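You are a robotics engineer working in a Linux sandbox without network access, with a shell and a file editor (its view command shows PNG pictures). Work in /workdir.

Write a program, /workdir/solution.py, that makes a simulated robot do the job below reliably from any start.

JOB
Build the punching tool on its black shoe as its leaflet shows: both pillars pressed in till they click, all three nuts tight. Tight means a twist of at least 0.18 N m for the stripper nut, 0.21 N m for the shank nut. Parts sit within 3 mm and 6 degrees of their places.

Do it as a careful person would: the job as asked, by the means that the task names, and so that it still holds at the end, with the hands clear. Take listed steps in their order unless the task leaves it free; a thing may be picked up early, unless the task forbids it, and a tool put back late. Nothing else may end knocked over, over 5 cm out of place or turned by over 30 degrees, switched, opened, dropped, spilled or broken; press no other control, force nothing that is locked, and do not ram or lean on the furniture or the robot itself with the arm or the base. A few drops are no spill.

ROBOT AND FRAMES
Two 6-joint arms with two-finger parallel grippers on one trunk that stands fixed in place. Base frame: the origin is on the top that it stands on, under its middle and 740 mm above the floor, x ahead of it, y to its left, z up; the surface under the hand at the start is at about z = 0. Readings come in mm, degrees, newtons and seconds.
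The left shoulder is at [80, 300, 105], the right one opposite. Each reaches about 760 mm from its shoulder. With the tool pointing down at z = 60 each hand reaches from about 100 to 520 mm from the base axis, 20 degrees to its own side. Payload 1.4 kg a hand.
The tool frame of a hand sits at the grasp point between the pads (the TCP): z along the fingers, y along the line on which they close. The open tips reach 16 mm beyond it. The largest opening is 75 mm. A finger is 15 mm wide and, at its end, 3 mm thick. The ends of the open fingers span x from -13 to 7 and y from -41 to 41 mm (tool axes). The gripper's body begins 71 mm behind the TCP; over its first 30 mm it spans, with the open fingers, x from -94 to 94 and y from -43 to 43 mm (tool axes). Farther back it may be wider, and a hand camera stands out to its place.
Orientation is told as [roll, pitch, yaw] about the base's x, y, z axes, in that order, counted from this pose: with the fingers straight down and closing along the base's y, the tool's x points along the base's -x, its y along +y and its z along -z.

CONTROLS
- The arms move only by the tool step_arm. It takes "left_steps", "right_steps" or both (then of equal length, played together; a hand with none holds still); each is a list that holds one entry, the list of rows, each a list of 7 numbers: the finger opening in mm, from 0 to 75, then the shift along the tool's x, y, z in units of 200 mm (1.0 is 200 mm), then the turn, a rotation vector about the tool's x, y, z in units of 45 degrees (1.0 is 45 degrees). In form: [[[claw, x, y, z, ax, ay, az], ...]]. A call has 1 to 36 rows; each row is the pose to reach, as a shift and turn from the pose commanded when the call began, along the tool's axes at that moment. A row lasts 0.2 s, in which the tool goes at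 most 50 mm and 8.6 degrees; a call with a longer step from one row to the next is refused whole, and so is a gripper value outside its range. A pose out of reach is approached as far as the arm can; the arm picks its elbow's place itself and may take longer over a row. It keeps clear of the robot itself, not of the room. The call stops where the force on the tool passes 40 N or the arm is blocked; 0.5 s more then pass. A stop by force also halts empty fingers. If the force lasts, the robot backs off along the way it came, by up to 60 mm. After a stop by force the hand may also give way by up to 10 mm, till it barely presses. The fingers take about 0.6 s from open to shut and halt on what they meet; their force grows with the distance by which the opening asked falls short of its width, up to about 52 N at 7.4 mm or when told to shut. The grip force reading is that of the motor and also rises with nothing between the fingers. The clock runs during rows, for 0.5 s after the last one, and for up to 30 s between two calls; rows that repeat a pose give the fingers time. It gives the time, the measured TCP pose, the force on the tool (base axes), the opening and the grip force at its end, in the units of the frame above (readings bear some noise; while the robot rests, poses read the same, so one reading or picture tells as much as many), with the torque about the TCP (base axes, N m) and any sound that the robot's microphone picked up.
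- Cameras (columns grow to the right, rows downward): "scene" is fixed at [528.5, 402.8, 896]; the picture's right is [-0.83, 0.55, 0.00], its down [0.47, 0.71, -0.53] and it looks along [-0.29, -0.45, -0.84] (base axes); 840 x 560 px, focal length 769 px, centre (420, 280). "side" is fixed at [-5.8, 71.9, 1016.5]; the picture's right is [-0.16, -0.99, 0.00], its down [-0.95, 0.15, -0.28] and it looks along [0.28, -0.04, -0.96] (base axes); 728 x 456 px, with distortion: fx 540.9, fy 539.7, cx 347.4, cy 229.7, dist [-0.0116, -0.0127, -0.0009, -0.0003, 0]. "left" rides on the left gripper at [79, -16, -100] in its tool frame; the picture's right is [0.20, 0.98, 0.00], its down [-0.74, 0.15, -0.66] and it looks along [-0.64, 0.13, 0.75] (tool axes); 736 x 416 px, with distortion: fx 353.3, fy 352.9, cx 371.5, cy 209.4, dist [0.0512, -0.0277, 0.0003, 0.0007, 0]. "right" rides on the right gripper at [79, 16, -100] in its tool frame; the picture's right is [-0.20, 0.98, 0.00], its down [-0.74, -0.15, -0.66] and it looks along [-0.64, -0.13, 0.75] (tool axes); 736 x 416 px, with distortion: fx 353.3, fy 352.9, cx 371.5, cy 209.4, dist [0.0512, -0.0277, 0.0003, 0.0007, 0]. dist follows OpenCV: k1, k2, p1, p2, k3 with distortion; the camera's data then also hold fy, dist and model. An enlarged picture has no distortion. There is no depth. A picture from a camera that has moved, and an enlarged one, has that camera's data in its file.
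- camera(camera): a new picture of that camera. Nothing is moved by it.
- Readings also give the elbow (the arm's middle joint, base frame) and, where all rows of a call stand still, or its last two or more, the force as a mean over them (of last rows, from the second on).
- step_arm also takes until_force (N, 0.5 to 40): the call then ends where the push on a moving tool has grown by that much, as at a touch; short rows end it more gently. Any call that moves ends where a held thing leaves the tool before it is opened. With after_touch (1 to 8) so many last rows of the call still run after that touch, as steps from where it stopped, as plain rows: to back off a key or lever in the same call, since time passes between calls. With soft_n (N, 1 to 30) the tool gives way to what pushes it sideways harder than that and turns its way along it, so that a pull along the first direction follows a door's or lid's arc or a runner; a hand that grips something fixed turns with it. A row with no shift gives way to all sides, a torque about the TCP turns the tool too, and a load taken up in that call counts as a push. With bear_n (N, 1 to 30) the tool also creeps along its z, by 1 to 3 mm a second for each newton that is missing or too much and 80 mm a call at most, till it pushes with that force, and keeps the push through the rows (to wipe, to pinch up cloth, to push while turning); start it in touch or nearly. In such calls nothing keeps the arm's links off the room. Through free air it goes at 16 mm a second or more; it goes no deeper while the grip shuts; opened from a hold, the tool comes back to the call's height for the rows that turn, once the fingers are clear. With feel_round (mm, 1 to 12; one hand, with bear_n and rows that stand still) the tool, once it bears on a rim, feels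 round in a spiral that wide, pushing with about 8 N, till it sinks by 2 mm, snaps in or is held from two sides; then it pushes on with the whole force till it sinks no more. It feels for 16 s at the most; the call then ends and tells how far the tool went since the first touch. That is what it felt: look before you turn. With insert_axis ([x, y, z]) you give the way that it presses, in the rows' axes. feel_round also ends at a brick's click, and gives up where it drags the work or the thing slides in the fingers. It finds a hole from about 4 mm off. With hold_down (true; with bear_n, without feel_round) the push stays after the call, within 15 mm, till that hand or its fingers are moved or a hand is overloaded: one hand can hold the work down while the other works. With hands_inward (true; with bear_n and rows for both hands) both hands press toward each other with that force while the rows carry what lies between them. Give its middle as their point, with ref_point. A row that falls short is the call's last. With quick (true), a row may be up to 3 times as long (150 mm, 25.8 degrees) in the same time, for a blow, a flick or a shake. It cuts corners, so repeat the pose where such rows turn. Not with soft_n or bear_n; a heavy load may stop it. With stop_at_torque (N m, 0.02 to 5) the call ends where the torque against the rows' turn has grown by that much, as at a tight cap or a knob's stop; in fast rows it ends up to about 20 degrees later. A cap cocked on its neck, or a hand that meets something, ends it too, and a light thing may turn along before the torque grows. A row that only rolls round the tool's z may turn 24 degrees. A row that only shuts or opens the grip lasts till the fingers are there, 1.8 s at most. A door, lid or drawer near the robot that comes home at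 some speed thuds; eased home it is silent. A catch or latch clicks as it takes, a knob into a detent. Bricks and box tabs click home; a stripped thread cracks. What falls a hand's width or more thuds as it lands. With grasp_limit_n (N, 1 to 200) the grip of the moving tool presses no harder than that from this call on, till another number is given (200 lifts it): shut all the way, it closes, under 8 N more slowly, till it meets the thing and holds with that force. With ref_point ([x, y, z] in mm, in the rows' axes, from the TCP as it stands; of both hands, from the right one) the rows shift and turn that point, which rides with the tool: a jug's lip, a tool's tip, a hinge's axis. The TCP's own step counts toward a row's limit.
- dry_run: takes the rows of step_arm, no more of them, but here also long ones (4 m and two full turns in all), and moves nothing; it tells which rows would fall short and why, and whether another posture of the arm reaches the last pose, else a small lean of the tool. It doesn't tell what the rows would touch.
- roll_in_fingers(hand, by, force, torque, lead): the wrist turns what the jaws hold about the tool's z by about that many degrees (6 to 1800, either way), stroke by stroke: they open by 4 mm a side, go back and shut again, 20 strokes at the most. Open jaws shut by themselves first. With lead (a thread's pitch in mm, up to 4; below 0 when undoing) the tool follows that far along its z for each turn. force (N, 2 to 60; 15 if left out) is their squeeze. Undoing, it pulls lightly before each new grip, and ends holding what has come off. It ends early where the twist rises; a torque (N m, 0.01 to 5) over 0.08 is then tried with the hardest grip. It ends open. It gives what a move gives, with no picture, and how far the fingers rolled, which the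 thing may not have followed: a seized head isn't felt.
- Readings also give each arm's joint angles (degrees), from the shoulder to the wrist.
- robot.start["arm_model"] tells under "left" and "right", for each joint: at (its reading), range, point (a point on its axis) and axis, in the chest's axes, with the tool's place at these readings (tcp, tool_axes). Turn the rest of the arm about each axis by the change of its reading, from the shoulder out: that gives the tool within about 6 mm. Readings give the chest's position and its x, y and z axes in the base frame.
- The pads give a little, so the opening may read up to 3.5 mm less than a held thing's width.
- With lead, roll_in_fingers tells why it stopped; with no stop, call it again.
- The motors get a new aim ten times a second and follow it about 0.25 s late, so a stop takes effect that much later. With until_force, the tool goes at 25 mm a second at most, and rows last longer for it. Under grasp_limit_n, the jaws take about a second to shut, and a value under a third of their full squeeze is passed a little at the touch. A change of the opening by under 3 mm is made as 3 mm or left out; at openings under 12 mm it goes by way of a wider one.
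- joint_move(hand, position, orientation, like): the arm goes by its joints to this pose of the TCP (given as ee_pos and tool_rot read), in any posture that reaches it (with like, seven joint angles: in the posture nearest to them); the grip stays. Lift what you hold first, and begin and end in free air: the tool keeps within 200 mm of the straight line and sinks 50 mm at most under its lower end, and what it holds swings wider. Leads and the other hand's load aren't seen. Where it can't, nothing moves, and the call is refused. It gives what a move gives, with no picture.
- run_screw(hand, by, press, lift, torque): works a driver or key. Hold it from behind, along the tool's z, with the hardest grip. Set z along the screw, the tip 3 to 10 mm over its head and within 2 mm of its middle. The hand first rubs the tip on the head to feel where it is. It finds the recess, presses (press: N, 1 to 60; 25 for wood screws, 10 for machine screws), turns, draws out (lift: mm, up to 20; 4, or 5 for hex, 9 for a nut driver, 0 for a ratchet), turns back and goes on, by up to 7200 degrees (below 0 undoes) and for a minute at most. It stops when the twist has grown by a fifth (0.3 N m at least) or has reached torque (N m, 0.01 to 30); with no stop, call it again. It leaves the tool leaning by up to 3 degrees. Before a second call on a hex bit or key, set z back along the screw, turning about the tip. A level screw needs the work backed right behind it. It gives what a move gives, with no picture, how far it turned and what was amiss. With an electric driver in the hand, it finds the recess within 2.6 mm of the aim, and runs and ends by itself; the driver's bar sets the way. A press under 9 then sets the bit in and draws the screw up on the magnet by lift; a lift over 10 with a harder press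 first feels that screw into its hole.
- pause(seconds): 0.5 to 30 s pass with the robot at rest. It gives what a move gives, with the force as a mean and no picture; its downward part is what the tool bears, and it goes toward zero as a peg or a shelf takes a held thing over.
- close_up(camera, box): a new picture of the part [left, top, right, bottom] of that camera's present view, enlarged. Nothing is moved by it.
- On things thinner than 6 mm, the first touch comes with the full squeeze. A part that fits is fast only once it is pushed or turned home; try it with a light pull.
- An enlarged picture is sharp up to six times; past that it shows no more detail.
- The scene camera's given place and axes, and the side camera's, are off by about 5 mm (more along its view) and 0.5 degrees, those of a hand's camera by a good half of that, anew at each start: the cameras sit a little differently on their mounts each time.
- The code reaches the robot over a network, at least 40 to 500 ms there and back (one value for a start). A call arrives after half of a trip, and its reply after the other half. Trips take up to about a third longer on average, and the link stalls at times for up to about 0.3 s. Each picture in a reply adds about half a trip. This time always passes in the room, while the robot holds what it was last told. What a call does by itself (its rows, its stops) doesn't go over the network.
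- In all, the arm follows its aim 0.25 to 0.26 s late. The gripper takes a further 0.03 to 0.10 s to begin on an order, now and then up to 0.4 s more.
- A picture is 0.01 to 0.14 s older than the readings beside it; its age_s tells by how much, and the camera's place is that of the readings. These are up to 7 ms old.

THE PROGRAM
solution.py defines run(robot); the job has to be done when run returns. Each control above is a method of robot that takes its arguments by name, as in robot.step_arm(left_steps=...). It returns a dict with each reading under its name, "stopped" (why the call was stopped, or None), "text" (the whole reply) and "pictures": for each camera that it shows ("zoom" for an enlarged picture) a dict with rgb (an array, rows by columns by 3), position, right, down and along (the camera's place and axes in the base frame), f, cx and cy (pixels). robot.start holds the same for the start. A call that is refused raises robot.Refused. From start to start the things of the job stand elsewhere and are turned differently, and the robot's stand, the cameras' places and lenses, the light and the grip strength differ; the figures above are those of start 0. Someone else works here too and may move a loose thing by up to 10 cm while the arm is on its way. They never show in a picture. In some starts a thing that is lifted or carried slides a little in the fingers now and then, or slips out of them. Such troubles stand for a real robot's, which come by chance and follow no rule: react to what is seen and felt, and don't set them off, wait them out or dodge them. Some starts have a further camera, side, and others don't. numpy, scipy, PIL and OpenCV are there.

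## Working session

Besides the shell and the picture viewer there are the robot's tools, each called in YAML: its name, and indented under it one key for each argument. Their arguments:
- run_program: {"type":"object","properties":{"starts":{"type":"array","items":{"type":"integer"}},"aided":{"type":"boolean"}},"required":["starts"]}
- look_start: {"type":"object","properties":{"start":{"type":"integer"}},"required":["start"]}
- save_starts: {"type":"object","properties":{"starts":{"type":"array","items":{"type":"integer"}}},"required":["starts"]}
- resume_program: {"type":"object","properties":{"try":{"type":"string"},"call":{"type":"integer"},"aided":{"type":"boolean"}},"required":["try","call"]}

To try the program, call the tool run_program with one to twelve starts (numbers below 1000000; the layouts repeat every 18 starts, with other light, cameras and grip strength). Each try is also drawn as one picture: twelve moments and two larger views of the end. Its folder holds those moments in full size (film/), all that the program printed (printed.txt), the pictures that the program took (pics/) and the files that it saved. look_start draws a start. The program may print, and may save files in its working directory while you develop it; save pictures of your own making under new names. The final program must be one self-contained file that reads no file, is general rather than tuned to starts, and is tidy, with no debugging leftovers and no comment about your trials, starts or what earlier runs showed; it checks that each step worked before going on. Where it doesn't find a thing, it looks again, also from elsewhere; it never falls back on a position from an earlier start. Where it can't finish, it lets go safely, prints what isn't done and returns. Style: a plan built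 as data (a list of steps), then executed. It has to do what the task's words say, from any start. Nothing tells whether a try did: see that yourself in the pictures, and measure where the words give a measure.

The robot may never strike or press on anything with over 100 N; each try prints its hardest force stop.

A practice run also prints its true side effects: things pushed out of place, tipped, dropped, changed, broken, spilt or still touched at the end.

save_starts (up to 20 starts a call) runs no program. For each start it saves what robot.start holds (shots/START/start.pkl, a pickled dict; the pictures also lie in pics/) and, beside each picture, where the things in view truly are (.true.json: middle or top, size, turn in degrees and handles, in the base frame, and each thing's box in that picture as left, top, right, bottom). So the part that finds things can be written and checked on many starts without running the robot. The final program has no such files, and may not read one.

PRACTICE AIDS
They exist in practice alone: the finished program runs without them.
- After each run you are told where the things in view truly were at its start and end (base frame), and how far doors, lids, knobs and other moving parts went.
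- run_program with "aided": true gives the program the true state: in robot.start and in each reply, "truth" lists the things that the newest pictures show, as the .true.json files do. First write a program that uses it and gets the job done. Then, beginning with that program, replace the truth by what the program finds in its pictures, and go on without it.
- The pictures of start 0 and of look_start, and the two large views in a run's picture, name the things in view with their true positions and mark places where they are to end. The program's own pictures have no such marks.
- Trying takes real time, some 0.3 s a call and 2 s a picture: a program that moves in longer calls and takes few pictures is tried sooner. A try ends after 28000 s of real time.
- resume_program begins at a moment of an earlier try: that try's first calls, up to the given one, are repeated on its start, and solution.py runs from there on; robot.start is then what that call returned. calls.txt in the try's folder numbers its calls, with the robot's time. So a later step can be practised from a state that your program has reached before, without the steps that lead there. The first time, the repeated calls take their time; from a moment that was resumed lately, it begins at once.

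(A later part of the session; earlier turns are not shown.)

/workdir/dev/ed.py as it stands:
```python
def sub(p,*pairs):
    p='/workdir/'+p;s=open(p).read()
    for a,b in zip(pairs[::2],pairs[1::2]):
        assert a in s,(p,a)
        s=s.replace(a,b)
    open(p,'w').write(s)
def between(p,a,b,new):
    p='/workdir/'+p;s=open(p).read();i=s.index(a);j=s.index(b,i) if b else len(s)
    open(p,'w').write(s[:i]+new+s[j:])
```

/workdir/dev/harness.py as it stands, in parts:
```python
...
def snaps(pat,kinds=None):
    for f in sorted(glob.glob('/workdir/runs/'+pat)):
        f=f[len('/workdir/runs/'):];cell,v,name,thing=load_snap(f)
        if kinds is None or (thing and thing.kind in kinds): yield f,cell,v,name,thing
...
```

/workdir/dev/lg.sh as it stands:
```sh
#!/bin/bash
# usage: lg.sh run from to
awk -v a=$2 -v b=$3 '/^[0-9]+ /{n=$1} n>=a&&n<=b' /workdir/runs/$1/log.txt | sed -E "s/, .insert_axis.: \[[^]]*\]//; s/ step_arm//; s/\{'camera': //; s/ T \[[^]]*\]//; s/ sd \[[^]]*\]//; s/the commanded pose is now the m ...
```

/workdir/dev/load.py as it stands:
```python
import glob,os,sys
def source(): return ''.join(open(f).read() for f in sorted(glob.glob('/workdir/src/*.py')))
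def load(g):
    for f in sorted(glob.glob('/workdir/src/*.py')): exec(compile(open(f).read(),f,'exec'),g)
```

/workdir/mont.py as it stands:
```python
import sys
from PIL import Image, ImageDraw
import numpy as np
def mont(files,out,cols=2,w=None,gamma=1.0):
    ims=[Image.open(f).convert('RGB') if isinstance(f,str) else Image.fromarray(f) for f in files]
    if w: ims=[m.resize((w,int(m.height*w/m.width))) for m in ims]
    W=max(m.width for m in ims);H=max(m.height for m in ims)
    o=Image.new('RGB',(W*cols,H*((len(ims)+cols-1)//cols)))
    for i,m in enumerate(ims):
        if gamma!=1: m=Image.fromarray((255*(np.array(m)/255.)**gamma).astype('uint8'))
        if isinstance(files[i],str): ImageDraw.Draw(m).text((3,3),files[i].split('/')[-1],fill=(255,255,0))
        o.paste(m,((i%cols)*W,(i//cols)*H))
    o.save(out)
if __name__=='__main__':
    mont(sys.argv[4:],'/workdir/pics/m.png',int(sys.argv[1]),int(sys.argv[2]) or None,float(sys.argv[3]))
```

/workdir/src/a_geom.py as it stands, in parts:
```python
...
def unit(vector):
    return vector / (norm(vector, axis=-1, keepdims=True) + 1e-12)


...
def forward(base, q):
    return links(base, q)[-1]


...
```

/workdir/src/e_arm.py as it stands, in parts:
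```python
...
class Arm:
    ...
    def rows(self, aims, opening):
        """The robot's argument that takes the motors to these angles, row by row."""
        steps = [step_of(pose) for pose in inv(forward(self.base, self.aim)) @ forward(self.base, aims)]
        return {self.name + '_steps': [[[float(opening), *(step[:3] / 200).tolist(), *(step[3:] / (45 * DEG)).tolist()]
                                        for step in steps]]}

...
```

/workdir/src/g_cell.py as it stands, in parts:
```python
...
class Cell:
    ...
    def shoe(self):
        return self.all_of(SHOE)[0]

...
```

run_program:
  starts: [37,38,39,40,41,42,43,44,45]

```text
start 37: the program ran to its end; ended at 418 s after 360 calls; force stops 0; side effects: none; picture: runs/029_start37/film.png
truly, at the start (base frame, mm): die shoe middle [295.0, -7.0, 28.0], turned -164.0 degrees; die spring middle [159.0, 119.0, 22.0], turned 37.0 degrees; die spring middle [143.0, 15.0, 22.0], turned 134.0 degrees; round die middle [382.0, 171.0, 11.0], turned 156.0 degrees; stripper bar middle [-10.0, -200.0, 5.0], turned 168.0 degrees; punch plate middle [262.0, -430.0, 13.0], turned -9.0 degrees; round punch middle [300.0, 145.0, 37.0], turned -90.0 degrees; guide pillar middle [343.0, 178.0, 11.0], turned 162.0 degrees; stripper nut middle [334.0, -258.0, 7.0], turned 46.0 degrees; guide pillar middle [136.0, -80.0, 11.0], turned -148.0 degrees; stripper nut middle [185.0, -158.0, 7.0], turned 145.0 degrees; shank nut middle [289.0, -159.0, 15.0], turned -136.0 degrees; round stone middle [284.0, 322.0, 10.0], turned -90.0 degrees; hexagon stone middle [286.0, 378.0, 9.0], turned -76.0 degrees; small round stone middle [232.0, 350.0, 9.0], turned -90.0 degrees; hexagon stone middle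 [178.0, 320.0, 9.0], turned -50.0 degrees
truly, at the end (base frame, mm): die shoe middle [295.0, -7.0, 28.0], turned -164.0 degrees; die spring middle [159.0, 119.0, 22.0], turned 37.0 degrees; die spring middle [143.0, 15.0, 22.0], turned 134.0 degrees; round die middle [295.0, -8.0, 21.0], turned -8.0 degrees; stripper bar middle [-10.0, -200.0, 5.0], turned 168.0 degrees; punch plate middle [262.0, -430.0, 13.0], turned -9.0 degrees; round punch middle [300.0, 145.0, 37.0], turned -90.0 degrees; guide pillar middle [343.0, 178.0, 11.0], turned 162.0 degrees; stripper nut middle [334.0, -258.0, 7.0], turned 46.0 degrees; guide pillar middle [136.0, -80.0, 11.0], turned -148.0 degrees; stripper nut middle [185.0, -158.0, 7.0], turned 145.0 degrees; shank nut middle [289.0, -159.0, 15.0], turned -136.0 degrees; small round stone middle [232.0, 350.0, 9.0], turned -90.0 degrees; hexagon stone middle [178.0, 320.0, 9.0], turned -50.0 degrees; hexagon stone middle [286.0, 378.0, 9.0], turned -76.0 degrees; round stone middle [284.0, 322.0, 10.0], turned -90.0 degrees
! 0 99 the left hand does not see the shoe get_bearings/calibrate
! 3 350 there is no way to bring the stripper bar to its seat mount/next_leg/next_leg/first_leg
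! 3 352 there is no way to bring the stripper bar to its seat mount/next_leg/next_leg/first_leg
! 3 354 there is no way to bring the stripper bar to its seat mount/next_leg/next_leg/first_leg
! 3 356 there is no way to bring the stripper bar to its seat mount/next_leg/next_leg/first_leg
! 3 358 there is no way to bring the stripper bar to its seat mount/next_leg/next_leg/first_leg
GAVE UP at 3 lay the stripper bar on the studs

start 38: the program ran to its end; ended at 72 s after 94 calls; force stops 0; side effects: none; picture: runs/029_start38/film.png
truly, at the start (base frame, mm): die shoe middle [217.0, 88.0, 28.0], turned 106.0 degrees; die spring middle [347.0, -73.0, 22.0], turned -74.0 degrees; die spring middle [315.0, 206.0, 22.0], turned 25.0 degrees; round die middle [348.0, 50.0, 11.0], turned 76.0 degrees; stripper bar middle [440.0, -64.0, 5.0], turned 4.0 degrees; punch plate middle [373.0, -275.0, 13.0], turned 91.0 degrees; round punch middle [400.0, 145.0, 37.0], turned -90.0 degrees; guide pillar middle [325.0, -155.0, 11.0], turned -147.0 degrees; stripper nut middle [462.0, -291.0, 7.0], turned 10.0 degrees; guide pillar middle [426.0, 60.0, 11.0], turned -130.0 degrees; stripper nut middle [443.0, -178.0, 7.0], turned -179.0 degrees; shank nut middle [57.0, -143.0, 15.0], turned 28.0 degrees; round stone middle [384.0, 322.0, 10.0], turned -90.0 degrees; hexagon stone middle [386.0, 378.0, 9.0], turned -76.0 degrees; small round stone middle [332.0, 350.0, 9.0], turned -90.0 degrees; hexagon stone middle [278.0, 320.0, 9.0], turned -50.0 degrees
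truly, at the end (base frame, mm): die shoe middle [217.0, 88.0, 28.0], turned 106.0 degrees; die spring middle [347.0, -73.0, 22.0], turned -74.0 degrees; die spring middle [315.0, 206.0, 22.0], turned 25.0 degrees; round die middle [348.0, 50.0, 11.0], turned 76.0 degrees; stripper bar middle [440.0, -64.0, 5.0], turned 4.0 degrees; punch plate middle [373.0, -275.0, 13.0], turned 91.0 degrees; round punch middle [400.0, 145.0, 37.0], turned -90.0 degrees; guide pillar middle [325.0, -155.0, 11.0], turned -147.0 degrees; stripper nut middle [462.0, -291.0, 7.0], turned 10.0 degrees; guide pillar middle [426.0, 60.0, 11.0], turned -130.0 degrees; stripper nut middle [443.0, -178.0, 7.0], turned -179.0 degrees; shank nut middle [57.0, -143.0, 15.0], turned 28.0 degrees; hexagon stone middle [278.0, 320.0, 9.0], turned -50.0 degrees; punching tool leaflet middle [597.0, 6.0, 133.0], turned -86.0 degrees; round stone middle [384.0, 322.0, 10.0], turned -90.0 degrees; small round stone middle [332.0, 350.0, 9.0], turned -90.0 degrees
! 0 44 the left arm cannot get to where it is needed get_bearings/park/travel
! 0 54 the left arm cannot get to where it is needed recover/clear_hands/park/travel
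! 0 64 the left arm cannot get to where it is needed recover/clear_hands/park/travel
! 0 74 the left arm cannot get to where it is needed recover/clear_hands/park/travel
! 0 84 the left arm cannot get to where it is needed recover/clear_hands/park/travel
GAVE UP at 0 find the shoe

start 39: the program ran to its end; ended at 1072 s after 676 calls; force stops 0; side effects: none; picture: runs/029_start39/film.png
truly, at the start (base frame, mm): die shoe middle [340.0, -41.0, 28.0], turned -169.0 degrees; die spring middle [172.0, 180.0, 22.0], turned -67.0 degrees; die spring middle [298.0, 172.0, 22.0], turned -22.0 degrees; round die middle [100.0, -64.0, 11.0], turned -31.0 degrees; stripper bar middle [143.0, -235.0, 5.0], turned 84.0 degrees; punch plate middle [170.0, -396.0, 13.0], turned -88.0 degrees; round punch middle [350.0, 95.0, 37.0], turned -90.0 degrees; guide pillar middle [360.0, 185.0, 11.0], turned 159.0 degrees; stripper nut middle [130.0, -123.0, 7.0], turned -70.0 degrees; guide pillar middle [153.0, -28.0, 11.0], turned -5.0 degrees; stripper nut middle [211.0, -89.0, 7.0], turned 55.0 degrees; shank nut middle [322.0, -143.0, 15.0], turned 3.0 degrees; round stone middle [334.0, 272.0, 10.0], turned -90.0 degrees; hexagon stone middle [336.0, 328.0, 9.0], turned -76.0 degrees; small round stone middle [282.0, 300.0, 9.0], turned -90.0 degrees; square stone middle [230.0, 330.0, 9.0], turned -70.0 degrees
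truly, at the end (base frame, mm): die shoe middle [340.0, -41.0, 28.0], turned -169.0 degrees; die spring middle [172.0, 180.0, 22.0], turned -67.0 degrees; die spring middle [298.0, 172.0, 22.0], turned -22.0 degrees; round die middle [340.0, -41.0, 21.0], turned -139.0 degrees; stripper bar middle [340.0, -40.0, 39.0], turned 12.0 degrees; punch plate middle [170.0, -396.0, 13.0], turned -88.0 degrees; round punch middle [350.0, 95.0, 37.0], turned -90.0 degrees; guide pillar middle [360.0, 185.0, 11.0], turned 159.0 degrees; stripper nut middle [345.0, -70.0, 51.0], turned -143.0 degrees; guide pillar middle [286.0, -51.0, 55.0], turned 161.0 degrees; stripper nut middle [334.0, -11.0, 51.0], turned 41.0 degrees; shank nut middle [322.0, -143.0, 15.0], turned 3.0 degrees; square stone middle [230.0, 330.0, 9.0], turned -70.0 degrees; hexagon stone middle [228.0, 270.0, 9.0], turned -50.0 degrees; small round stone middle [282.0, 300.0, 9.0], turned -90.0 degrees; hexagon stone middle [336.0, 328.0, 9.0], turned -76.0 degrees
! 5 365 the right arm cannot get to where it is needed tighten/attempt/screw_down/go_in
! 10 661 the pillar does not get to its seat mount
! 10 664 the right arm cannot get to where it is needed recover/clear_hands/park/travel
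! 10 667 the right arm cannot get to where it is needed recover/clear_hands/park/travel
! 10 670 the right arm cannot get to where it is needed recover/clear_hands/park/travel
! 10 673 the right arm cannot get to where it is needed recover/clear_hands/park/travel
GAVE UP at 10 stand the second pillar in its bore

start 40: the program ran to its end; ended at 456 s after 516 calls; force stops 0; side effects: none; picture: runs/029_start40/film.png
truly, at the start (base frame, mm): die shoe middle [324.0, -172.0, 28.0], turned -89.0 degrees; die spring middle [473.0, 90.0, 22.0], turned -54.0 degrees; die spring middle [215.0, -190.0, 22.0], turned -120.0 degrees; round die middle [341.0, 153.0, 11.0], turned 73.0 degrees; stripper bar middle [270.0, -318.0, 5.0], turned 172.0 degrees; punch plate middle [176.0, -421.0, 13.0], turned -69.0 degrees; round punch middle [400.0, 45.0, 37.0], turned -90.0 degrees; guide pillar middle [431.0, -28.0, 11.0], turned -144.0 degrees; stripper nut middle [417.0, -160.0, 7.0], turned -113.0 degrees; guide pillar middle [249.0, 60.0, 11.0], turned -86.0 degrees; stripper nut middle [425.0, -227.0, 7.0], turned 93.0 degrees; shank nut middle [378.0, -431.0, 15.0], turned 151.0 degrees; hexagon stone middle [386.0, 278.0, 9.0], turned -76.0 degrees; round stone middle [384.0, 222.0, 10.0], turned -90.0 degrees; small round stone middle [332.0, 250.0, 9.0], turned -90.0 degrees; square stone middle [280.0, 280.0, 9.0], turned -70.0 degrees
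truly, at the end (base frame, mm): die shoe middle [324.0, -172.0, 28.0], turned -89.0 degrees; die spring middle [473.0, 90.0, 22.0], turned -54.0 degrees; die spring middle [215.0, -190.0, 22.0], turned -120.0 degrees; round die middle [294.0, 169.0, 11.0], turned 72.0 degrees; stripper bar middle [270.0, -318.0, 5.0], turned 172.0 degrees; punch plate middle [176.0, -421.0, 13.0], turned -69.0 degrees; round punch middle [400.0, 45.0, 37.0], turned -90.0 degrees; guide pillar middle [431.0, -28.0, 11.0], turned -144.0 degrees; stripper nut middle [417.0, -160.0, 7.0], turned -113.0 degrees; guide pillar middle [249.0, 60.0, 11.0], turned -86.0 degrees; stripper nut middle [425.0, -227.0, 7.0], turned 93.0 degrees; shank nut middle [378.0, -431.0, 15.0], turned 151.0 degrees; square stone middle [280.0, 280.0, 9.0], turned -70.0 degrees; hexagon stone middle [278.0, 220.0, 9.0], turned -50.0 degrees; small round stone middle [332.0, 250.0, 9.0], turned -90.0 degrees; hexagon stone middle [386.0, 278.0, 9.0], turned -76.0 degrees
! 2 200 the left arm cannot get to where it is needed mount/attempt/insert/travel
! 2 281 the left arm cannot get to where it is needed mount/attempt/insert/travel
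! 2 354 the left arm cannot get to where it is needed mount/attempt/insert/travel
! 2 427 the left arm cannot get to where it is needed mount/attempt/insert/travel
! 2 500 the left arm cannot get to where it is needed mount/attempt/insert/travel
GAVE UP at 2 set the die into the shoe

start 41: the program ran to its end; ended at 127 s after 108 calls; force stops 0; side effects: none; picture: runs/029_start41/film.png
truly, at the start (base frame, mm): die shoe middle [282.0, 30.0, 28.0], turned 175.0 degrees; die spring middle [206.0, 138.0, 22.0], turned 8.0 degrees; die spring middle [199.0, 229.0, 22.0], turned 56.0 degrees; round die middle [469.0, -41.0, 11.0], turned 43.0 degrees; stripper bar middle [453.0, -257.0, 5.0], turned 179.0 degrees; punch plate middle [339.0, -158.0, 13.0], turned -38.0 degrees; round punch middle [400.0, 245.0, 37.0], turned -90.0 degrees; guide pillar middle [325.0, 192.0, 11.0], turned -105.0 degrees; stripper nut middle [399.0, -4.0, 7.0], turned -80.0 degrees; guide pillar middle [427.0, 48.0, 11.0], turned 177.0 degrees; stripper nut middle [460.0, 16.0, 7.0], turned 5.0 degrees; shank nut middle [91.0, -140.0, 15.0], turned -3.0 degrees; round stone middle [384.0, 422.0, 10.0], turned -90.0 degrees; small round stone middle [332.0, 450.0, 9.0], turned -90.0 degrees; hexagon stone middle [386.0, 478.0, 9.0], turned -76.0 degrees; square stone middle [280.0, 480.0, 9.0], turned -70.0 degrees
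truly, at the end (base frame, mm): die shoe middle [282.0, 30.0, 28.0], turned 175.0 degrees; die spring middle [206.0, 138.0, 22.0], turned 8.0 degrees; die spring middle [199.0, 229.0, 22.0], turned 56.0 degrees; round die middle [469.0, -41.0, 11.0], turned 43.0 degrees; stripper bar middle [453.0, -257.0, 5.0], turned 179.0 degrees; punch plate middle [339.0, -158.0, 13.0], turned -38.0 degrees; round punch middle [400.0, 245.0, 37.0], turned -90.0 degrees; guide pillar middle [325.0, 192.0, 11.0], turned -105.0 degrees; stripper nut middle [399.0, -4.0, 7.0], turned -80.0 degrees; guide pillar middle [427.0, 48.0, 11.0], turned 177.0 degrees; stripper nut middle [460.0, 16.0, 7.0], turned 5.0 degrees; shank nut middle [91.0, -140.0, 15.0], turned -3.0 degrees; hexagon stone middle [278.0, 420.0, 9.0], turned -50.0 degrees; square stone middle [280.0, 480.0, 9.0], turned -70.0 degrees; small round stone middle [332.0, 450.0, 9.0], turned -90.0 degrees; round stone middle [384.0, 422.0, 10.0], turned -90.0 degrees
! 0 62 the right arm cannot get to where it is needed get_bearings/park/travel
! 0 72 the right arm cannot get to where it is needed recover/clear_hands/park/travel
! 0 80 no clear way for the arm recover/clear_hands/park/travel
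! 0 88 no clear way for the arm recover/clear_hands/park/travel
! 0 98 the right arm cannot get to where it is needed recover/clear_hands/park/travel
GAVE UP at 0 find the shoe

start 42: the program ran to its end; ended at 814 s after 622 calls; force stops 0; side effects: none; picture: runs/029_start42/film.png
truly, at the start (base frame, mm): die shoe middle [273.0, -194.0, 28.0], turned -89.0 degrees; die spring middle [307.0, 8.0, 22.0], turned -6.0 degrees; die spring middle [118.0, -154.0, 22.0], turned -71.0 degrees; round die middle [204.0, -64.0, 11.0], turned -74.0 degrees; stripper bar middle [402.0, -411.0, 5.0], turned -124.0 degrees; punch plate middle [179.0, -359.0, 13.0], turned -85.0 degrees; round punch middle [350.0, 45.0, 37.0], turned -90.0 degrees; guide pillar middle [404.0, -130.0, 11.0], turned -18.0 degrees; stripper nut middle [309.0, -392.0, 7.0], turned 7.0 degrees; guide pillar middle [396.0, 93.0, 11.0], turned 87.0 degrees; stripper nut middle [251.0, -58.0, 7.0], turned 171.0 degrees; shank nut middle [249.0, -425.0, 15.0], turned 25.0 degrees; hexagon stone middle [336.0, 278.0, 9.0], turned -76.0 degrees; round stone middle [334.0, 222.0, 10.0], turned -90.0 degrees; small round stone middle [282.0, 250.0, 9.0], turned -90.0 degrees; square stone middle [230.0, 280.0, 9.0], turned -70.0 degrees
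truly, at the end (base frame, mm): die shoe middle [273.0, -194.0, 28.0], turned -89.0 degrees; die spring middle [307.0, 8.0, 22.0], turned -6.0 degrees; die spring middle [118.0, -154.0, 22.0], turned -72.0 degrees; round die middle [272.0, -195.0, 21.0], turned -57.0 degrees; stripper bar middle [272.0, -194.0, 39.0], turned -89.0 degrees; punch plate middle [179.0, -359.0, 13.0], turned -85.0 degrees; round punch middle [350.0, 45.0, 37.0], turned -90.0 degrees; guide pillar middle [404.0, -130.0, 11.0], turned -18.0 degrees; stripper nut middle [303.0, -193.0, 51.0], turned 75.0 degrees; guide pillar middle [271.0, -139.0, 56.0], turned -180.0 degrees; stripper nut middle [243.0, -195.0, 51.0], turned 136.0 degrees; shank nut middle [249.0, -425.0, 15.0], turned 25.0 degrees; punching tool leaflet middle [559.0, -150.0, 133.0], turned -90.0 degrees; hexagon stone middle [228.0, 220.0, 9.0], turned -50.0 degrees; round stone middle [334.0, 222.0, 10.0], turned -90.0 degrees; small round stone middle [282.0, 250.0, 9.0], turned -90.0 degrees
! 8 470 the pillar does not go onto its seat mount/attempt/insert
! 9 547 no clear way for the arm click_in/attempt/press_home/park
! 9 566 the left arm cannot get to where it is needed recover/clear_hands/park/travel
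! 9 576 the left arm cannot get to where it is needed recover/clear_hands/park/travel
! 9 596 the left arm cannot get to where it is needed recover/clear_hands/park/travel
! 9 610 the left arm cannot get to where it is needed recover/clear_hands/park/travel
GAVE UP at 9 press the first pillar till it clicks

start 43: the program ran to its end; ended at 177 s after 148 calls; force stops 0; side effects: none; picture: runs/029_start43/film.png
truly, at the start (base frame, mm): die shoe middle [179.0, 35.0, 28.0], turned -5.0 degrees; die spring middle [332.0, 62.0, 22.0], turned -141.0 degrees; die spring middle [277.0, 264.0, 22.0], turned -126.0 degrees; round die middle [293.0, -22.0, 11.0], turned -81.0 degrees; stripper bar middle [323.0, -381.0, 5.0], turned 121.0 degrees; punch plate middle [309.0, -208.0, 13.0], turned 100.0 degrees; round punch middle [400.0, 145.0, 37.0], turned -90.0 degrees; guide pillar middle [436.0, 153.0, 11.0], turned -92.0 degrees; stripper nut middle [417.0, -103.0, 7.0], turned -108.0 degrees; guide pillar middle [336.0, 249.0, 11.0], turned 8.0 degrees; stripper nut middle [135.0, -197.0, 7.0], turned -138.0 degrees; shank nut middle [89.0, -134.0, 15.0], turned 129.0 degrees; round stone middle [384.0, 322.0, 10.0], turned -90.0 degrees; hexagon stone middle [386.0, 378.0, 9.0], turned -76.0 degrees; small round stone middle [332.0, 350.0, 9.0], turned -90.0 degrees; hexagon stone middle [278.0, 320.0, 9.0], turned -50.0 degrees
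truly, at the end (base frame, mm): die shoe middle [179.0, 35.0, 28.0], turned -5.0 degrees; die spring middle [332.0, 62.0, 22.0], turned -141.0 degrees; die spring middle [277.0, 264.0, 22.0], turned -126.0 degrees; round die middle [293.0, -22.0, 11.0], turned -81.0 degrees; stripper bar middle [323.0, -381.0, 5.0], turned 121.0 degrees; punch plate middle [309.0, -208.0, 13.0], turned 100.0 degrees; round punch middle [400.0, 145.0, 37.0], turned -90.0 degrees; guide pillar middle [436.0, 153.0, 11.0], turned -92.0 degrees; stripper nut middle [417.0, -103.0, 7.0], turned -108.0 degrees; guide pillar middle [336.0, 249.0, 11.0], turned 8.0 degrees; stripper nut middle [135.0, -197.0, 7.0], turned -138.0 degrees; shank nut middle [89.0, -134.0, 15.0], turned 129.0 degrees; hexagon stone middle [278.0, 320.0, 9.0], turned -50.0 degrees; square stone middle [280.0, 380.0, 9.0], turned -70.0 degrees; small round stone middle [332.0, 350.0, 9.0], turned -90.0 degrees; round stone middle [384.0, 322.0, 10.0], turned -90.0 degrees
! 0 46 the left hand does not see the shoe get_bearings/calibrate
! 0 108 the right arm cannot get to where it is needed get_bearings/park/travel
! 0 118 the right arm cannot get to where it is needed recover/clear_hands/park/travel
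! 0 128 the right arm cannot get to where it is needed recover/clear_hands/park/travel
! 0 138 the right arm cannot get to where it is needed recover/clear_hands/park/travel
GAVE UP at 0 find the shoe

start 44: the program ran to its end; ended at 354 s after 244 calls; force stops 0; side effects: none; picture: runs/029_start44/film.png
truly, at the start (base frame, mm): die shoe middle [179.0, -61.0, 28.0], turned 167.0 degrees; die spring middle [93.0, 140.0, 22.0], turned 170.0 degrees; die spring middle [347.0, 89.0, 22.0], turned 7.0 degrees; round die middle [385.0, 13.0, 11.0], turned 112.0 degrees; stripper bar middle [308.0, -41.0, 5.0], turned 179.0 degrees; punch plate middle [268.0, -247.0, 13.0], turned -49.0 degrees; round punch middle [400.0, 145.0, 37.0], turned -90.0 degrees; guide pillar middle [388.0, -51.0, 11.0], turned -138.0 degrees; stripper nut middle [149.0, -333.0, 7.0], turned 104.0 degrees; guide pillar middle [278.0, 136.0, 11.0], turned 92.0 degrees; stripper nut middle [461.0, -247.0, 7.0], turned 16.0 degrees; shank nut middle [492.0, -318.0, 15.0], turned 19.0 degrees; round stone middle [384.0, 322.0, 10.0], turned -90.0 degrees; hexagon stone middle [386.0, 378.0, 9.0], turned -76.0 degrees; small round stone middle [332.0, 350.0, 9.0], turned -90.0 degrees; hexagon stone middle [278.0, 320.0, 9.0], turned -50.0 degrees
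truly, at the end (base frame, mm): die shoe middle [179.0, -61.0, 28.0], turned 167.0 degrees; die spring middle [93.0, 140.0, 22.0], turned 170.0 degrees; die spring middle [347.0, 89.0, 22.0], turned 7.0 degrees; round die middle [179.0, -61.0, 21.0], turned -51.0 degrees; stripper bar middle [179.0, -61.0, 39.0], turned 167.0 degrees; punch plate middle [268.0, -247.0, 13.0], turned -49.0 degrees; round punch middle [400.0, 145.0, 37.0], turned -90.0 degrees; guide pillar middle [388.0, -51.0, 11.0], turned -138.0 degrees; stripper nut middle [149.0, -333.0, 7.0], turned 104.0 degrees; guide pillar middle [278.0, 136.0, 11.0], turned 92.0 degrees; stripper nut middle [186.0, -31.0, 57.0], turned 78.0 degrees; shank nut middle [492.0, -318.0, 15.0], turned 19.0 degrees; small round stone middle [332.0, 350.0, 9.0], turned -90.0 degrees; round stone middle [384.0, 322.0, 10.0], turned -90.0 degrees; hexagon stone middle [386.0, 378.0, 9.0], turned -76.0 degrees; punching tool leaflet middle [608.0, -53.0, 133.0], turned -92.0 degrees
! 5 229 the right arm cannot get to where it is needed tighten/attempt/screw_down/go_in
! 5 232 the right arm cannot get to where it is needed recover/clear_hands/park/travel
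! 5 235 the right arm cannot get to where it is needed recover/clear_hands/park/travel
! 5 238 the right arm cannot get to where it is needed recover/clear_hands/park/travel
! 5 241 the right arm cannot get to where it is needed recover/clear_hands/park/travel
GAVE UP at 5 tighten the first stripper nut

start 45: the program ran to its end; ended at 80 s after 89 calls; force stops 0; side effects: none; picture: runs/029_start45/film.png
truly, at the start (base frame, mm): die shoe middle [200.0, -8.0, 28.0], turned 87.0 degrees; die spring middle [347.0, -41.0, 22.0], turned 172.0 degrees; die spring middle [437.0, 158.0, 22.0], turned 15.0 degrees; round die middle [449.0, 264.0, 11.0], turned 133.0 degrees; stripper bar middle [338.0, -186.0, 5.0], turned 154.0 degrees; punch plate middle [190.0, -195.0, 13.0], turned 20.0 degrees; round punch middle [350.0, 145.0, 37.0], turned -90.0 degrees; guide pillar middle [169.0, 151.0, 11.0], turned -138.0 degrees; stripper nut middle [290.0, -77.0, 7.0], turned -13.0 degrees; guide pillar middle [358.0, 260.0, 11.0], turned 34.0 degrees; stripper nut middle [220.0, -284.0, 7.0], turned 62.0 degrees; shank nut middle [262.0, -439.0, 15.0], turned -95.0 degrees; round stone middle [334.0, 322.0, 10.0], turned -90.0 degrees; hexagon stone middle [336.0, 378.0, 9.0], turned -76.0 degrees; small round stone middle [282.0, 350.0, 9.0], turned -90.0 degrees; hexagon stone middle [228.0, 320.0, 9.0], turned -50.0 degrees
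truly, at the end (base frame, mm): die shoe middle [200.0, -8.0, 28.0], turned 87.0 degrees; die spring middle [347.0, -41.0, 22.0], turned 172.0 degrees; die spring middle [437.0, 158.0, 22.0], turned 15.0 degrees; round die middle [449.0, 264.0, 11.0], turned 133.0 degrees; stripper bar middle [338.0, -186.0, 5.0], turned 154.0 degrees; punch plate middle [190.0, -195.0, 13.0], turned 20.0 degrees; round punch middle [350.0, 145.0, 37.0], turned -90.0 degrees; guide pillar middle [169.0, 151.0, 11.0], turned -138.0 degrees; stripper nut middle [290.0, -77.0, 7.0], turned -13.0 degrees; guide pillar middle [358.0, 260.0, 11.0], turned 34.0 degrees; stripper nut middle [220.0, -284.0, 7.0], turned 62.0 degrees; shank nut middle [262.0, -439.0, 15.0], turned -95.0 degrees; square stone middle [230.0, 380.0, 9.0], turned -70.0 degrees; hexagon stone middle [228.0, 320.0, 9.0], turned -50.0 degrees; small round stone middle [282.0, 350.0, 9.0], turned -90.0 degrees; round stone middle [334.0, 322.0, 10.0], turned -90.0 degrees
! 0 74 the right hand does not see the shoe get_bearings/calibrate
! 0 77 the right arm cannot get to where it is needed recover/clear_hands/park/travel
! 0 80 the right arm cannot get to where it is needed recover/clear_hands/park/travel
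! 0 83 the right arm cannot get to where it is needed recover/clear_hands/park/travel
! 0 86 the right arm cannot get to where it is needed recover/clear_hands/park/travel
GAVE UP at 0 find the shoe
```

```bash
cd /workdir; cat runs/029_start*/log.txt | grep VET | sed -E 's/^[0-9]+ VET (left|right) hand would fall short: row ([0-9]+)[0-9, ]*\(row [0-9]+: ([^;]*);.*/\2 \3/' | awk '{r=$1; $1=""; k=(r==1?"row1":"later") $0; c[k]++} END{for(k in c) print c[k],k}' | sort -rn | cut -c1-150; dev/lg.sh 029_start38 28 46 330
```

```text
378 later joint 4 at its end (1 is at the shoulder)
247 later joint 6 at its end (1 is at the shoulder)
64 later the arm can't take that pose from this posture
29 later joint 4, 6 at its end (1 is at the shoulder)
15 later the arm would meet the robot's body
4 later the arm would meet the other arm
2 later the arm is stretched
2 later joint 2, 6 at its end (1 is at the shoulder)
2 later joint 2 at its end (1 is at the shoulder)
28 close_up 'left', 'box': [87, 48, 465, 261]}
   fit [-1.15  0.63  0.01] [0.18 0.09 0.03] sup [(0.9, 346)]
29 VET left hand would fall short: row 28, 29, 30, 31, 32 (row 28: joint 4, 6 at its end (1 is at the shoulder); short by 1.0 mm and 143.0 degrees; another posture of the arm reaches the last pose)
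30 VET left hand would fall short: row 30 (row 30: joint 4 at its end (1 is at the shoulder); short by 12.0 mm and 259.0 degrees; another posture of the arm reaches the last pose)
31 VET left hand would fall short: row 28, 29, 30, 31, 32, 33, 34 (row 28: joint 4 at its end (1 is at the shoulder); short by 5.0 mm and 236.0 degrees; another posture of the arm reaches the last pose)
32 VET left hand would fall short: row 28, 29, 30, 31, 32, 33, 34, 35 (row 28: joint 4 at its end (1 is at the shoulder); short by 4.0 mm and 200.0 degrees; another posture of the arm reaches the last pose)
33 VET left hand would fall short: row 28, 29, 30, 31, 32, 33 (row 28: joint 4, 6 at its end (1 is at the shoulder); short by 2.0 mm and 142.0 degrees; another posture of the arm reaches the last pose)
34 VET left hand would fall short: row 28 (row 28: joint 4 at its end (1 is at the shoulder); short by 7.0 mm and 262.0 degrees; another posture of the arm reaches the last pose)
35 VET left hand would fall short: row 28, 29, 30, 31, 32 (row 28: joint 4 at its end (1 is at the shoulder); short by 4.0 mm and 216.0 degrees; another posture of the arm reaches the last pose)
36 VET left hand would fall short: row 29, 30, 31, 32, 33, 34 (row 29: joint 4 at its end (1 is at the shoulder); short by 4.0 mm and 235.0 degrees; another posture of the arm reaches the last pose)
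37 VET left hand would fall short: row 28 (row 28: joint 6 at its end (1 is at the shoulder); short by 7.0 mm and 251.0 degrees; another posture of the arm reaches the last pose)
38 VET left hand would fall short: row 28 (row 28: joint 6 at its end (1 is at the shoulder); short by 13.0 mm and 267.0 degrees; another posture of the arm reaches the last pose)
39 VET left hand would fall short: row 28 (row 28: joint 6 at its end (1 is at the shoulder); short by 11.0 mm and 265.0 degrees; another posture of the arm reaches the last pose)
40 VET left hand would fall short: row 27 (row 27: joint 6 at its end (1 is at the shoulder); short by 7.0 mm and 246.0 degrees; another posture of the arm reaches the last pose)
41 VET left hand would fall short: row 28 (row 28: joint 4, 6 at its end (1 is at the shoulder); short by 9.0 mm and 242.0 degrees; another posture of the arm reaches the last pose)
42 VET left hand would fall short: row 28 (row 28: joint 4 at its end (1 is at the shoulder); short by 9.0 mm and 242.0 degrees; another posture of the arm reaches the last pose)
43 VET left hand would fall short: row 28 (row 28: joint 4 at its end (1 is at the shoulder); short by 15.0 mm and 268.0 degrees; another posture of the arm reaches the last pose)
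44 VET left hand would fall short: row 28 (row 28: joint 6 at its end (1 is at the shoulder); short by 6.0 mm and 233.0 degrees; another posture of the arm reaches the last pose)
>> ! 0 44 the left arm cannot get to where it is needed get_bearings/park/travel
45 joint_move left t 40.1 rows 0  [229.8, -1.1, 130.8] [-6.6, 20.6, 173.7] F [0.5, 0.6, -0.2] w 75.0 0.1  
46 joint_move right t 41.0 rows 0  [214.5, -356.8, 219.2] [0.0, -40.5, -21.3] F [0.2, -1.2, -0.4] w 75.0 0.0  
```

```bash
cd /workdir/dev; cat > /tmp/e.py <<'E'
from ed import *
sub('src/e_arm.py','''        return {self.name + '_steps': [[[float''','''        for before, step in zip(steps, steps[1:]):
            if norm(step[3:] - before[3:]) > np.pi:
                step[3:] -= 2 * np.pi * unit(step[3:])
        return {self.name + '_steps': [[[float''')
E
PYTHONPATH=. python /tmp/e.py; cd ..; grep -H VET runs/029_start*/log.txt | awk '{match($0,/and [0-9.]+ degrees/); d=substr($0,RSTART+4,RLENGTH-12)+0; if(d<25) print}' | sed -E 's#runs/029_start##; s#/log.txt##; s/hand would fall short//; s/\(1 is at the shoulder\)//' | cut -c1-210
```

```text
37:342 VET right : row 16, 17 (row 16: the arm would meet the robot's body; short by 10.0 mm and 3.0 degrees; no clear posture reaches the last pose from here; it does with the tool turned by [-4.0, -14.0, 2.0]
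37:343 VET right : row 19 (row 19: the arm would meet the robot's body; short by 11.0 mm and 4.0 degrees; no clear posture reaches the last pose from here; it does with the tool turned by [-4.0, -14.0, 2.0] deg
37:344 VET right : row 16, 17 (row 16: the arm would meet the robot's body; short by 8.0 mm and 2.0 degrees; no clear posture reaches the last pose from here; it does with the tool turned by [-4.0, -14.0, 0.0] 
37:345 VET right : row 17 (row 17: the arm would meet the robot's body; short by 13.0 mm and 3.0 degrees; no clear posture reaches the last pose from here; it does with the tool turned by [-4.0, -14.0, 0.0] deg
37:346 VET right : row 15, 16 (row 15: the arm would meet the robot's body; short by 10.0 mm and 3.0 degrees; no clear posture reaches the last pose from here; it does with the tool turned by [-8.0, -29.0, -4.0
37:347 VET right : row 19 (row 19: the arm would meet the robot's body; short by 13.0 mm and 3.0 degrees; no clear posture reaches the last pose from here; it does with the tool turned by [-8.0, -29.0, -4.0] de
37:348 VET right : row 17, 18 (row 17: the arm would meet the robot's body; short by 14.0 mm and 4.0 degrees; no clear posture reaches the last pose from here; it does with the tool turned by [-8.0, -28.0, 8.0]
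37:349 VET right : row 17, 18, 19, 20 (row 17: the arm would meet the robot's body; short by 20.0 mm and 7.0 degrees; no clear posture reaches the last pose from here; it does with the tool turned by [7.0, -13.
37:350 VET right : row 22 (row 22: the arm would meet the robot's body; short by 7.0 mm and 3.0 degrees; no clear posture reaches the last pose from here; it does with the tool turned by [-8.0, -28.0, 8.0] degr
42:553 VET left : row 3 (row 3: the arm would meet the other arm; short by 8.0 mm and 0.0 degrees; no clear posture reaches the last pose from here; it does with the tool turned by [-4.0, -11.0, -9.0] degrees a
```

```bash
cd /workdir; dev/lg.sh 029_start42 452 471 200 | grep -v VET; dev/lg.sh 029_start37 1 99 150 | grep -A1 close_up | grep fit | cut -c1-100
```

```text
452 left t 645.7 rows 12 {'bear_n': 6, 'grasp_limit_n': 14} [257.4, -139.2, 112.3] [11.9, 70.9, -166.5] F [-1.9, -2.3, 4.0] w 15.3 17.5  
453 left t 648.8 rows 12 {'bear_n': 8, 'grasp_limit_n': 14} [257.3, -139.1, 110.6] [14.1, 72.1, -164.2] F [1.0, 1.6, 6.6] w 15.3 17.4  
454 joint_move left t 649.7 rows 0  [259.7, -137.5, 113.6] [13.0, 72.8, -165.0] F [-2.2, -4.8, -0.6] w 15.3 17.4  
455 left t 650.6 rows 1 {'grasp_limit_n': 200} [258.1, -138.1, 112.9] [13.7, 72.7, -164.4] F [1.1, 0.4, 0.9] w 14.8 55.9  
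457 left t 652.0 rows 2  [259.8, -137.3, 117.3] [10.8, 72.6, -167.0] F [-2.5, -4.2, -1.9] w 14.8 56.0  
458 close_up 'left', 'box': [185, 112, 668, 385]}
   fit [ 0.84 -0.2   0.04] [-0.11 -0.14 -0.89] sup [(0.53, 110)]
   fit [-7.35 -0.25 -6.01] [ 0.04 -4.04  0.38] sup [(0.61, 95)]
   fit [ 0.56 -1.44  2.41] [-0.61  0.05  0.08] sup [(0.76, 83), (0.85, 26), (0.63, 118), (0.0, 0), (0.0, 0)]
460 left t 653.6 rows 1  [256.3, -138.7, 114.9] [7.7, 67.6, -170.5] F [2.7, 4.4, -1.2] w 14.8 56.1  
461 close_up 'left', 'box': [201, 109, 652, 363]}
   fit [ 0.84 -1.51  0.22] [0.08 0.07 0.69] sup [(0.6, 117)]
   fit [-8.17 -0.   -5.01] [ 0.05 -4.56  0.48] sup [(0.64, 93)]
   fit [-0.96 -0.87  3.31] [-0.57 -0.02 -0.41] sup [(0.74, 119), (0.82, 49), (0.66, 119), (0.62, 8), (0.0, 0)]
463 left t 655.1 rows 1  [255.8, -137.4, 114.9] [11.5, 67.6, -167.1] F [-0.3, -1.6, 1.3] w 14.8 55.3  
464 left t 658.4 rows 13 {'bear_n': 4, 'grasp_limit_n': 200} [255.1, -138.1, 113.7] [13.8, 68.3, -164.7] F [1.4, 1.7, 2.8] w 14.8 56.6  
465 left t 661.5 rows 12 {'bear_n': 6, 'grasp_limit_n': 14} [254.6, -139.2, 113.0] [15.0, 69.9, -163.6] F [0.3, 0.1, 4.2] w 15.3 17.9  
466 left t 664.5 rows 12 {'bear_n': 8, 'grasp_limit_n': 14} [254.9, -139.6, 110.7] [17.7, 72.0, -160.8] F [0.0, 4.0, 6.4] w 15.3 18.3  
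467 joint_move left t 665.5 rows 0  [255.2, -138.2, 112.8] [18.0, 72.9, -160.2] F [3.4, 5.8, 0.3] w 15.3 18.0  
468 left t 666.3 rows 1 {'grasp_limit_n': 200} [255.6, -138.6, 113.1] [17.0, 73.0, -161.4] F [-1.4, -0.6, 0.3] w 14.8 56.4  
470 left t 667.5 rows 2  [256.2, -137.1, 113.9] [12.3, 73.1, -165.8] F [0.7, -0.2, -2.2] w 14.8 56.5  
>> ! 8 470 the pillar does not go onto its seat mount/attempt/insert
471 joint_move left t 668.4 rows 0  [256.6, -137.3, 113.2] [11.7, 73.1, -166.4] F [-0.6, -1.7, 0.8] w 14.8 55.7  
   fit [2.93 1.24 4.82] [ 0.05  0.02 -0.09] sup [(0.92, 192)]
   fit [ 2.41 -0.52  4.63] [-0.05 -0.   -0.13] sup [(0.89, 192)]
   fit [ 4.18 -7.64  2.61] [-1.53 -2.56  1.63] sup [(0.76, 375)]
   fit [-0.83  0.02  2.35] [-0.31 -0.27 -0.3 ] sup [(0.72, 372)]
   fit [ 0.98 -0.25  2.07] [-0.29 -0.15  0.17] sup [(0.71, 445)]
   fit [ 0.77 -0.49  0.38] [-0.22 -0.12  0.22] sup [(0.71, 378)]
```

```bash
cd /workdir; python - <<'E'
import pickle,collections,re
c=collections.Counter()
for r in('028_start27','028_start19'):
    for name,path,w,text,oq in pickle.load(open(f'/workdir/runs/{r}/probe.pkl','rb')):
        if 'degrees' in text: c[('36' in text.split('(')[0],re.sub(r'-?[\d.]+(, -?[\d.]+)*','N',text.split('degrees',1)[1])[:150])]+=1
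for k,v in c.most_common(20): print(v,k)
E
grep -n "LEG" runs/029_start42/log.txt | tail -4; dev/lg.sh 029_start42 420 451 200 | grep -v VET; ls runs/029_start42/fits | awk -F. '$1>425 && $1<470 && $2=="jpg"' | tr '\n' ' '
```

```text
853 (True, '; no clear posture reaches the last pose from here)')
790 (True, '; no clear posture reaches the last pose from here; it does with the tool turned by [N] degrees about the base axes)')
123 (True, '; another posture of the arm reaches the last pose)')
54 (False, '; another posture of the arm reaches the last pose)')
2 (False, '; no clear posture reaches the last pose from here; it does with the tool turned by [N] degrees about the base axes)')
479:LEG stripper nut right tilt 15 cost 2.0 seat 0s
595:LEG pillar left tilt 68 cost 10.1 seat 7s
601:LEG pillar left tilt 68 cost 8.7 seat 7s
681:LEG pillar left tilt 68 cost 7.7 seat 1s
420 left t 609.0 rows 1  [395.6, 144.8, 68.3] [-0.4, -26.7, -90.8] F [-1.8, 1.3, -0.9] w 28.6 0.1  
421 close_up 'left', 'box': [192, 27, 532, 219]}
   settle 0.87
LOOK pillar [400.46 104.17   9.8 ] [0.18 0.91 0.07] True False
422 close_up 'left', 'box': [94, 63, 435, 255]}
   settle 0.88
LOOK rack [353.8   50.44  16.32] [ 2.05  5.02 -0.56] True False
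424 left t 612.2 rows 6  [395.7, 130.7, 23.0] [-0.4, -26.0, -91.1] F [0.4, -0.1, 1.6] w 28.6 0.1  
425 left t 613.3 rows 1 {'grasp_limit_n': 200} [395.7, 130.9, 22.9] [-0.4, -26.0, -91.1] F [-1.2, 0.6, 1.3] w 14.8 55.8  
427 left t 614.7 rows 3  [395.0, 133.3, 62.4] [-1.2, -25.2, -90.6] F [-1.7, 0.4, -2.6] w 14.8 55.6  
428 close_up 'left', 'box': [209, 107, 502, 273]}
   fit [-0.91 -1.05  0.09] [0.02 0.09 0.16] sup [(0.86, 115)]
   fit [ 0.21 -1.22 -1.02] [-0.02  1.17 -0.16] sup [(0.93, 116)]
430 left t 620.0 rows 20  [257.8, -139.6, 117.9] [7.0, 66.1, -171.4] F [1.3, 7.3, -1.7] w 14.8 55.8  
432 close_up 'left', 'box': [201, 113, 638, 361]}
   fit [-0.76 -1.02  0.2 ] [0.01 0.32 0.12] sup [(0.81, 115)]
   fit [ 0.44 -1.31 -1.39] [-0.01  1.26 -0.06] sup [(0.89, 116)]
   fit [ 0.55 -1.88  1.86] [-0.43  0.05  0.26] sup [(0.56, 118), (0.88, 41), (0.72, 119), (0.0, 0), (0.0, 0)]
434 left t 621.7 rows 1  [258.7, -141.3, 116.4] [9.1, 66.3, -169.4] F [-0.3, -1.1, -0.8] w 14.8 56.3  
435 close_up 'left', 'box': [199, 113, 637, 361]}
   fit [-0.76 -1.02  0.2 ] [0.01 0.3  0.12] sup [(0.82, 115)]
   fit [ 0.45 -1.32 -1.43] [-0.01  1.24 -0.07] sup [(0.88, 116)]
   fit [ 0.09 -1.1   2.02] [-0.48 -0.    0.12] sup [(0.64, 115), (0.91, 30), (0.68, 119), (0.0, 0), (0.0, 0)]
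437 left t 623.4 rows 1  [257.4, -141.6, 116.1] [10.4, 67.0, -168.2] F [1.7, 1.6, 0.4] w 14.8 55.8  
438 left t 626.6 rows 13 {'bear_n': 4, 'grasp_limit_n': 200} [257.8, -141.0, 115.0] [12.0, 68.4, -166.6] F [0.4, 0.6, 2.1] w 14.8 56.0  
439 left t 629.9 rows 13 {'bear_n': 6, 'grasp_limit_n': 14} [258.4, -141.5, 113.6] [14.6, 70.6, -163.9] F [0.4, 2.4, 4.6] w 15.3 17.4  
440 left t 633.0 rows 12 {'bear_n': 8, 'grasp_limit_n': 14} [258.5, -141.8, 111.8] [16.4, 72.5, -162.0] F [-0.7, 1.6, 6.1] w 15.3 17.6  
441 joint_move left t 633.9 rows 0  [259.3, -140.8, 114.5] [16.3, 73.3, -161.8] F [1.5, 1.0, -1.7] w 15.3 18.0  
442 left t 635.3 rows 1 {'grasp_limit_n': 200} [258.4, -141.1, 114.2] [16.2, 73.2, -161.9] F [0.5, 2.3, 0.6] w 14.8 55.9  
444 left t 636.5 rows 2  [257.8, -139.4, 115.6] [10.9, 73.3, -167.0] F [1.1, 2.3, -2.8] w 14.8 55.9  
445 close_up 'left', 'box': [183, 113, 666, 386]}
   fit [-0.05 -0.33  0.06] [-0.09 -0.04 -0.78] sup [(0.69, 112)]
   fit [-0.53 -0.17  0.89] [-0.09 -0.05 -0.77] sup [(0.68, 105)]
   fit [ 0.32 -1.58  2.58] [-0.63  0.07  0.05] sup [(0.78, 81), (0.83, 26), (0.65, 118), (0.0, 0), (0.0, 0)]
447 left t 638.0 rows 1  [256.1, -139.4, 115.5] [8.0, 67.3, -170.2] F [-0.2, -6.0, -0.9] w 14.8 55.9  
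448 close_up 'left', 'box': [202, 111, 646, 362]}
   fit [-0.36 -0.5  -0.11] [-0.08  0.01 -0.68] sup [(0.76, 118)]
   fit [-0.17 -1.4  -3.88] [ 0.01 -2.49  0.06] sup [(0.87, 116)]
   fit [ 0.05 -1.09  3.02] [-0.65 -0.03 -0.05] sup [(0.6, 118), (0.86, 46), (0.69, 119), (0.12, 8), (0.0, 0)]
450 left t 639.6 rows 1  [256.6, -139.0, 114.8] [8.2, 67.7, -169.9] F [-0.9, -1.3, 2.6] w 14.8 56.2  
451 left t 642.7 rows 12 {'bear_n': 4, 'grasp_limit_n': 200} [256.5, -138.6, 114.0] [9.6, 68.6, -168.8] F [0.2, -0.5, 1.4] w 14.8 56.2  
0428.jpg 0432.jpg 0435.jpg 0445.jpg 0448.jpg 0458.jpg 0461.jpg 
```

```bash
cd /workdir; cat > dev/t21.py <<'E'
from harness import *
for pat in sys.argv[1:]:
  for f,c,v,name,thing in snaps(pat):
    a=c.arms[name=='right']
    if a.held: 
        p=inv(c.shoe.pose)@a.held.pose
        print(f.split('/')[-1],'aim-read',forward(a.given_base,a.aim)[:3,3]-a.reading[:3,3],np.degrees(a.aim-a.motors),'q',np.degrees(a.motors).round(),'part',p[:3,3],'lean',np.degrees(p[:2,2]),'grasp',a.grasp.hand[:3,3],'err',np.degrees(a.errors[:10]))
E
cd dev; OMP_NUM_THREADS=1 python t21.py '029_start42/snaps/04[2-6]*' | cut -c1-260; cd ..; python mont.py 3 600 1 runs/029_start42/fits/04{28,32,35,45,48,61}.jpg
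```

```text
0428_take.pkl aim-read [ 0.86 -1.53  5.06] [ 0.07 -0.92  0.23 -0.43  0.54  0.11] q [-22.  19.  96.  56.  24.  67.] part [ 243.15 -125.61   49.31] lean [57.06 -4.75] grasp [ 8.31  0.   81.44] err [ 0.58  0.12  0.13 -0.22  0.07  2.74  0.    0.07  0.33  0.1 ]
0432_insert.pkl aim-read [-3.24 -1.09  6.48] [-0.5  -0.21 -0.14  0.13 -1.48 -0.38] q [-86.  43.  80.  52. -66.  93.] part [56.31 -0.14 28.45] lean [-0.86 -1.29] grasp [ 8.31  0.   81.44] err [ 0.58  0.12  0.13 -0.22  0.07  2.74  0.    0.07  0.33  0.1 ]
0435_insert.pkl aim-read [-3.93  0.25  0.52] [-0.54  0.06  0.23  0.24 -0.71 -0.94] q [-86.  43.  80.  50. -66.  94.] part [54.84 -1.19 26.58] lean [-0.34 -0.49] grasp [ 8.31  0.   81.44] err [ 0.58  0.12  0.13 -0.22  0.07  2.74  0.    0.07  0.33  0.1 ]
0445_insert.pkl aim-read [-0.11 -2.28 10.34] [-0.03 -0.92 -0.61 -0.39 -0.24  0.15] q [-87.  45.  81.  48. -74.  93.] part [ 57.01 -10.78  27.18] lean [-1.08  6.35] grasp [ 8.31  0.   81.44] err [ 0.58  0.12  0.13 -0.22  0.07  2.74  0.    0.07  0.33  0.1 ]
0448_insert.pkl aim-read [-0.23 -0.99  4.97] [-0.02 -0.66 -0.21 -0.06  0.32  0.28] q [-87.  44.  80.  52. -67.  92.] part [56.3  -0.33 26.04] lean [-0.31  0.1 ] grasp [ 8.31  0.   81.44] err [ 0.58  0.12  0.13 -0.22  0.07  2.74  0.    0.07  0.33  0.1 ]
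0458_insert.pkl aim-read [-0.15 -0.34  9.05] [-0.03 -0.93 -0.27  0.13 -0.33  0.01] q [-86.  44.  82.  48. -73.  93.] part [57.07 -9.87 28.38] lean [-0.35  5.31] grasp [ 8.31  0.   81.44] err [ 0.58  0.12  0.13 -0.22  0.07  2.74  0.    0.07  0.33  0.1 ]
0461_insert.pkl aim-read [-1.57 -1.98  4.59] [-0.19 -0.55 -0.38  0.03  0.41  0.24] q [-87.  44.  80.  51. -68.  92.] part [56.78 -0.66 26.45] lean [-0.33  0.19] grasp [ 8.31  0.   81.44] err [ 0.58  0.12  0.13 -0.22  0.07  2.74  0.    0.07  0.33  0.1 ]
```

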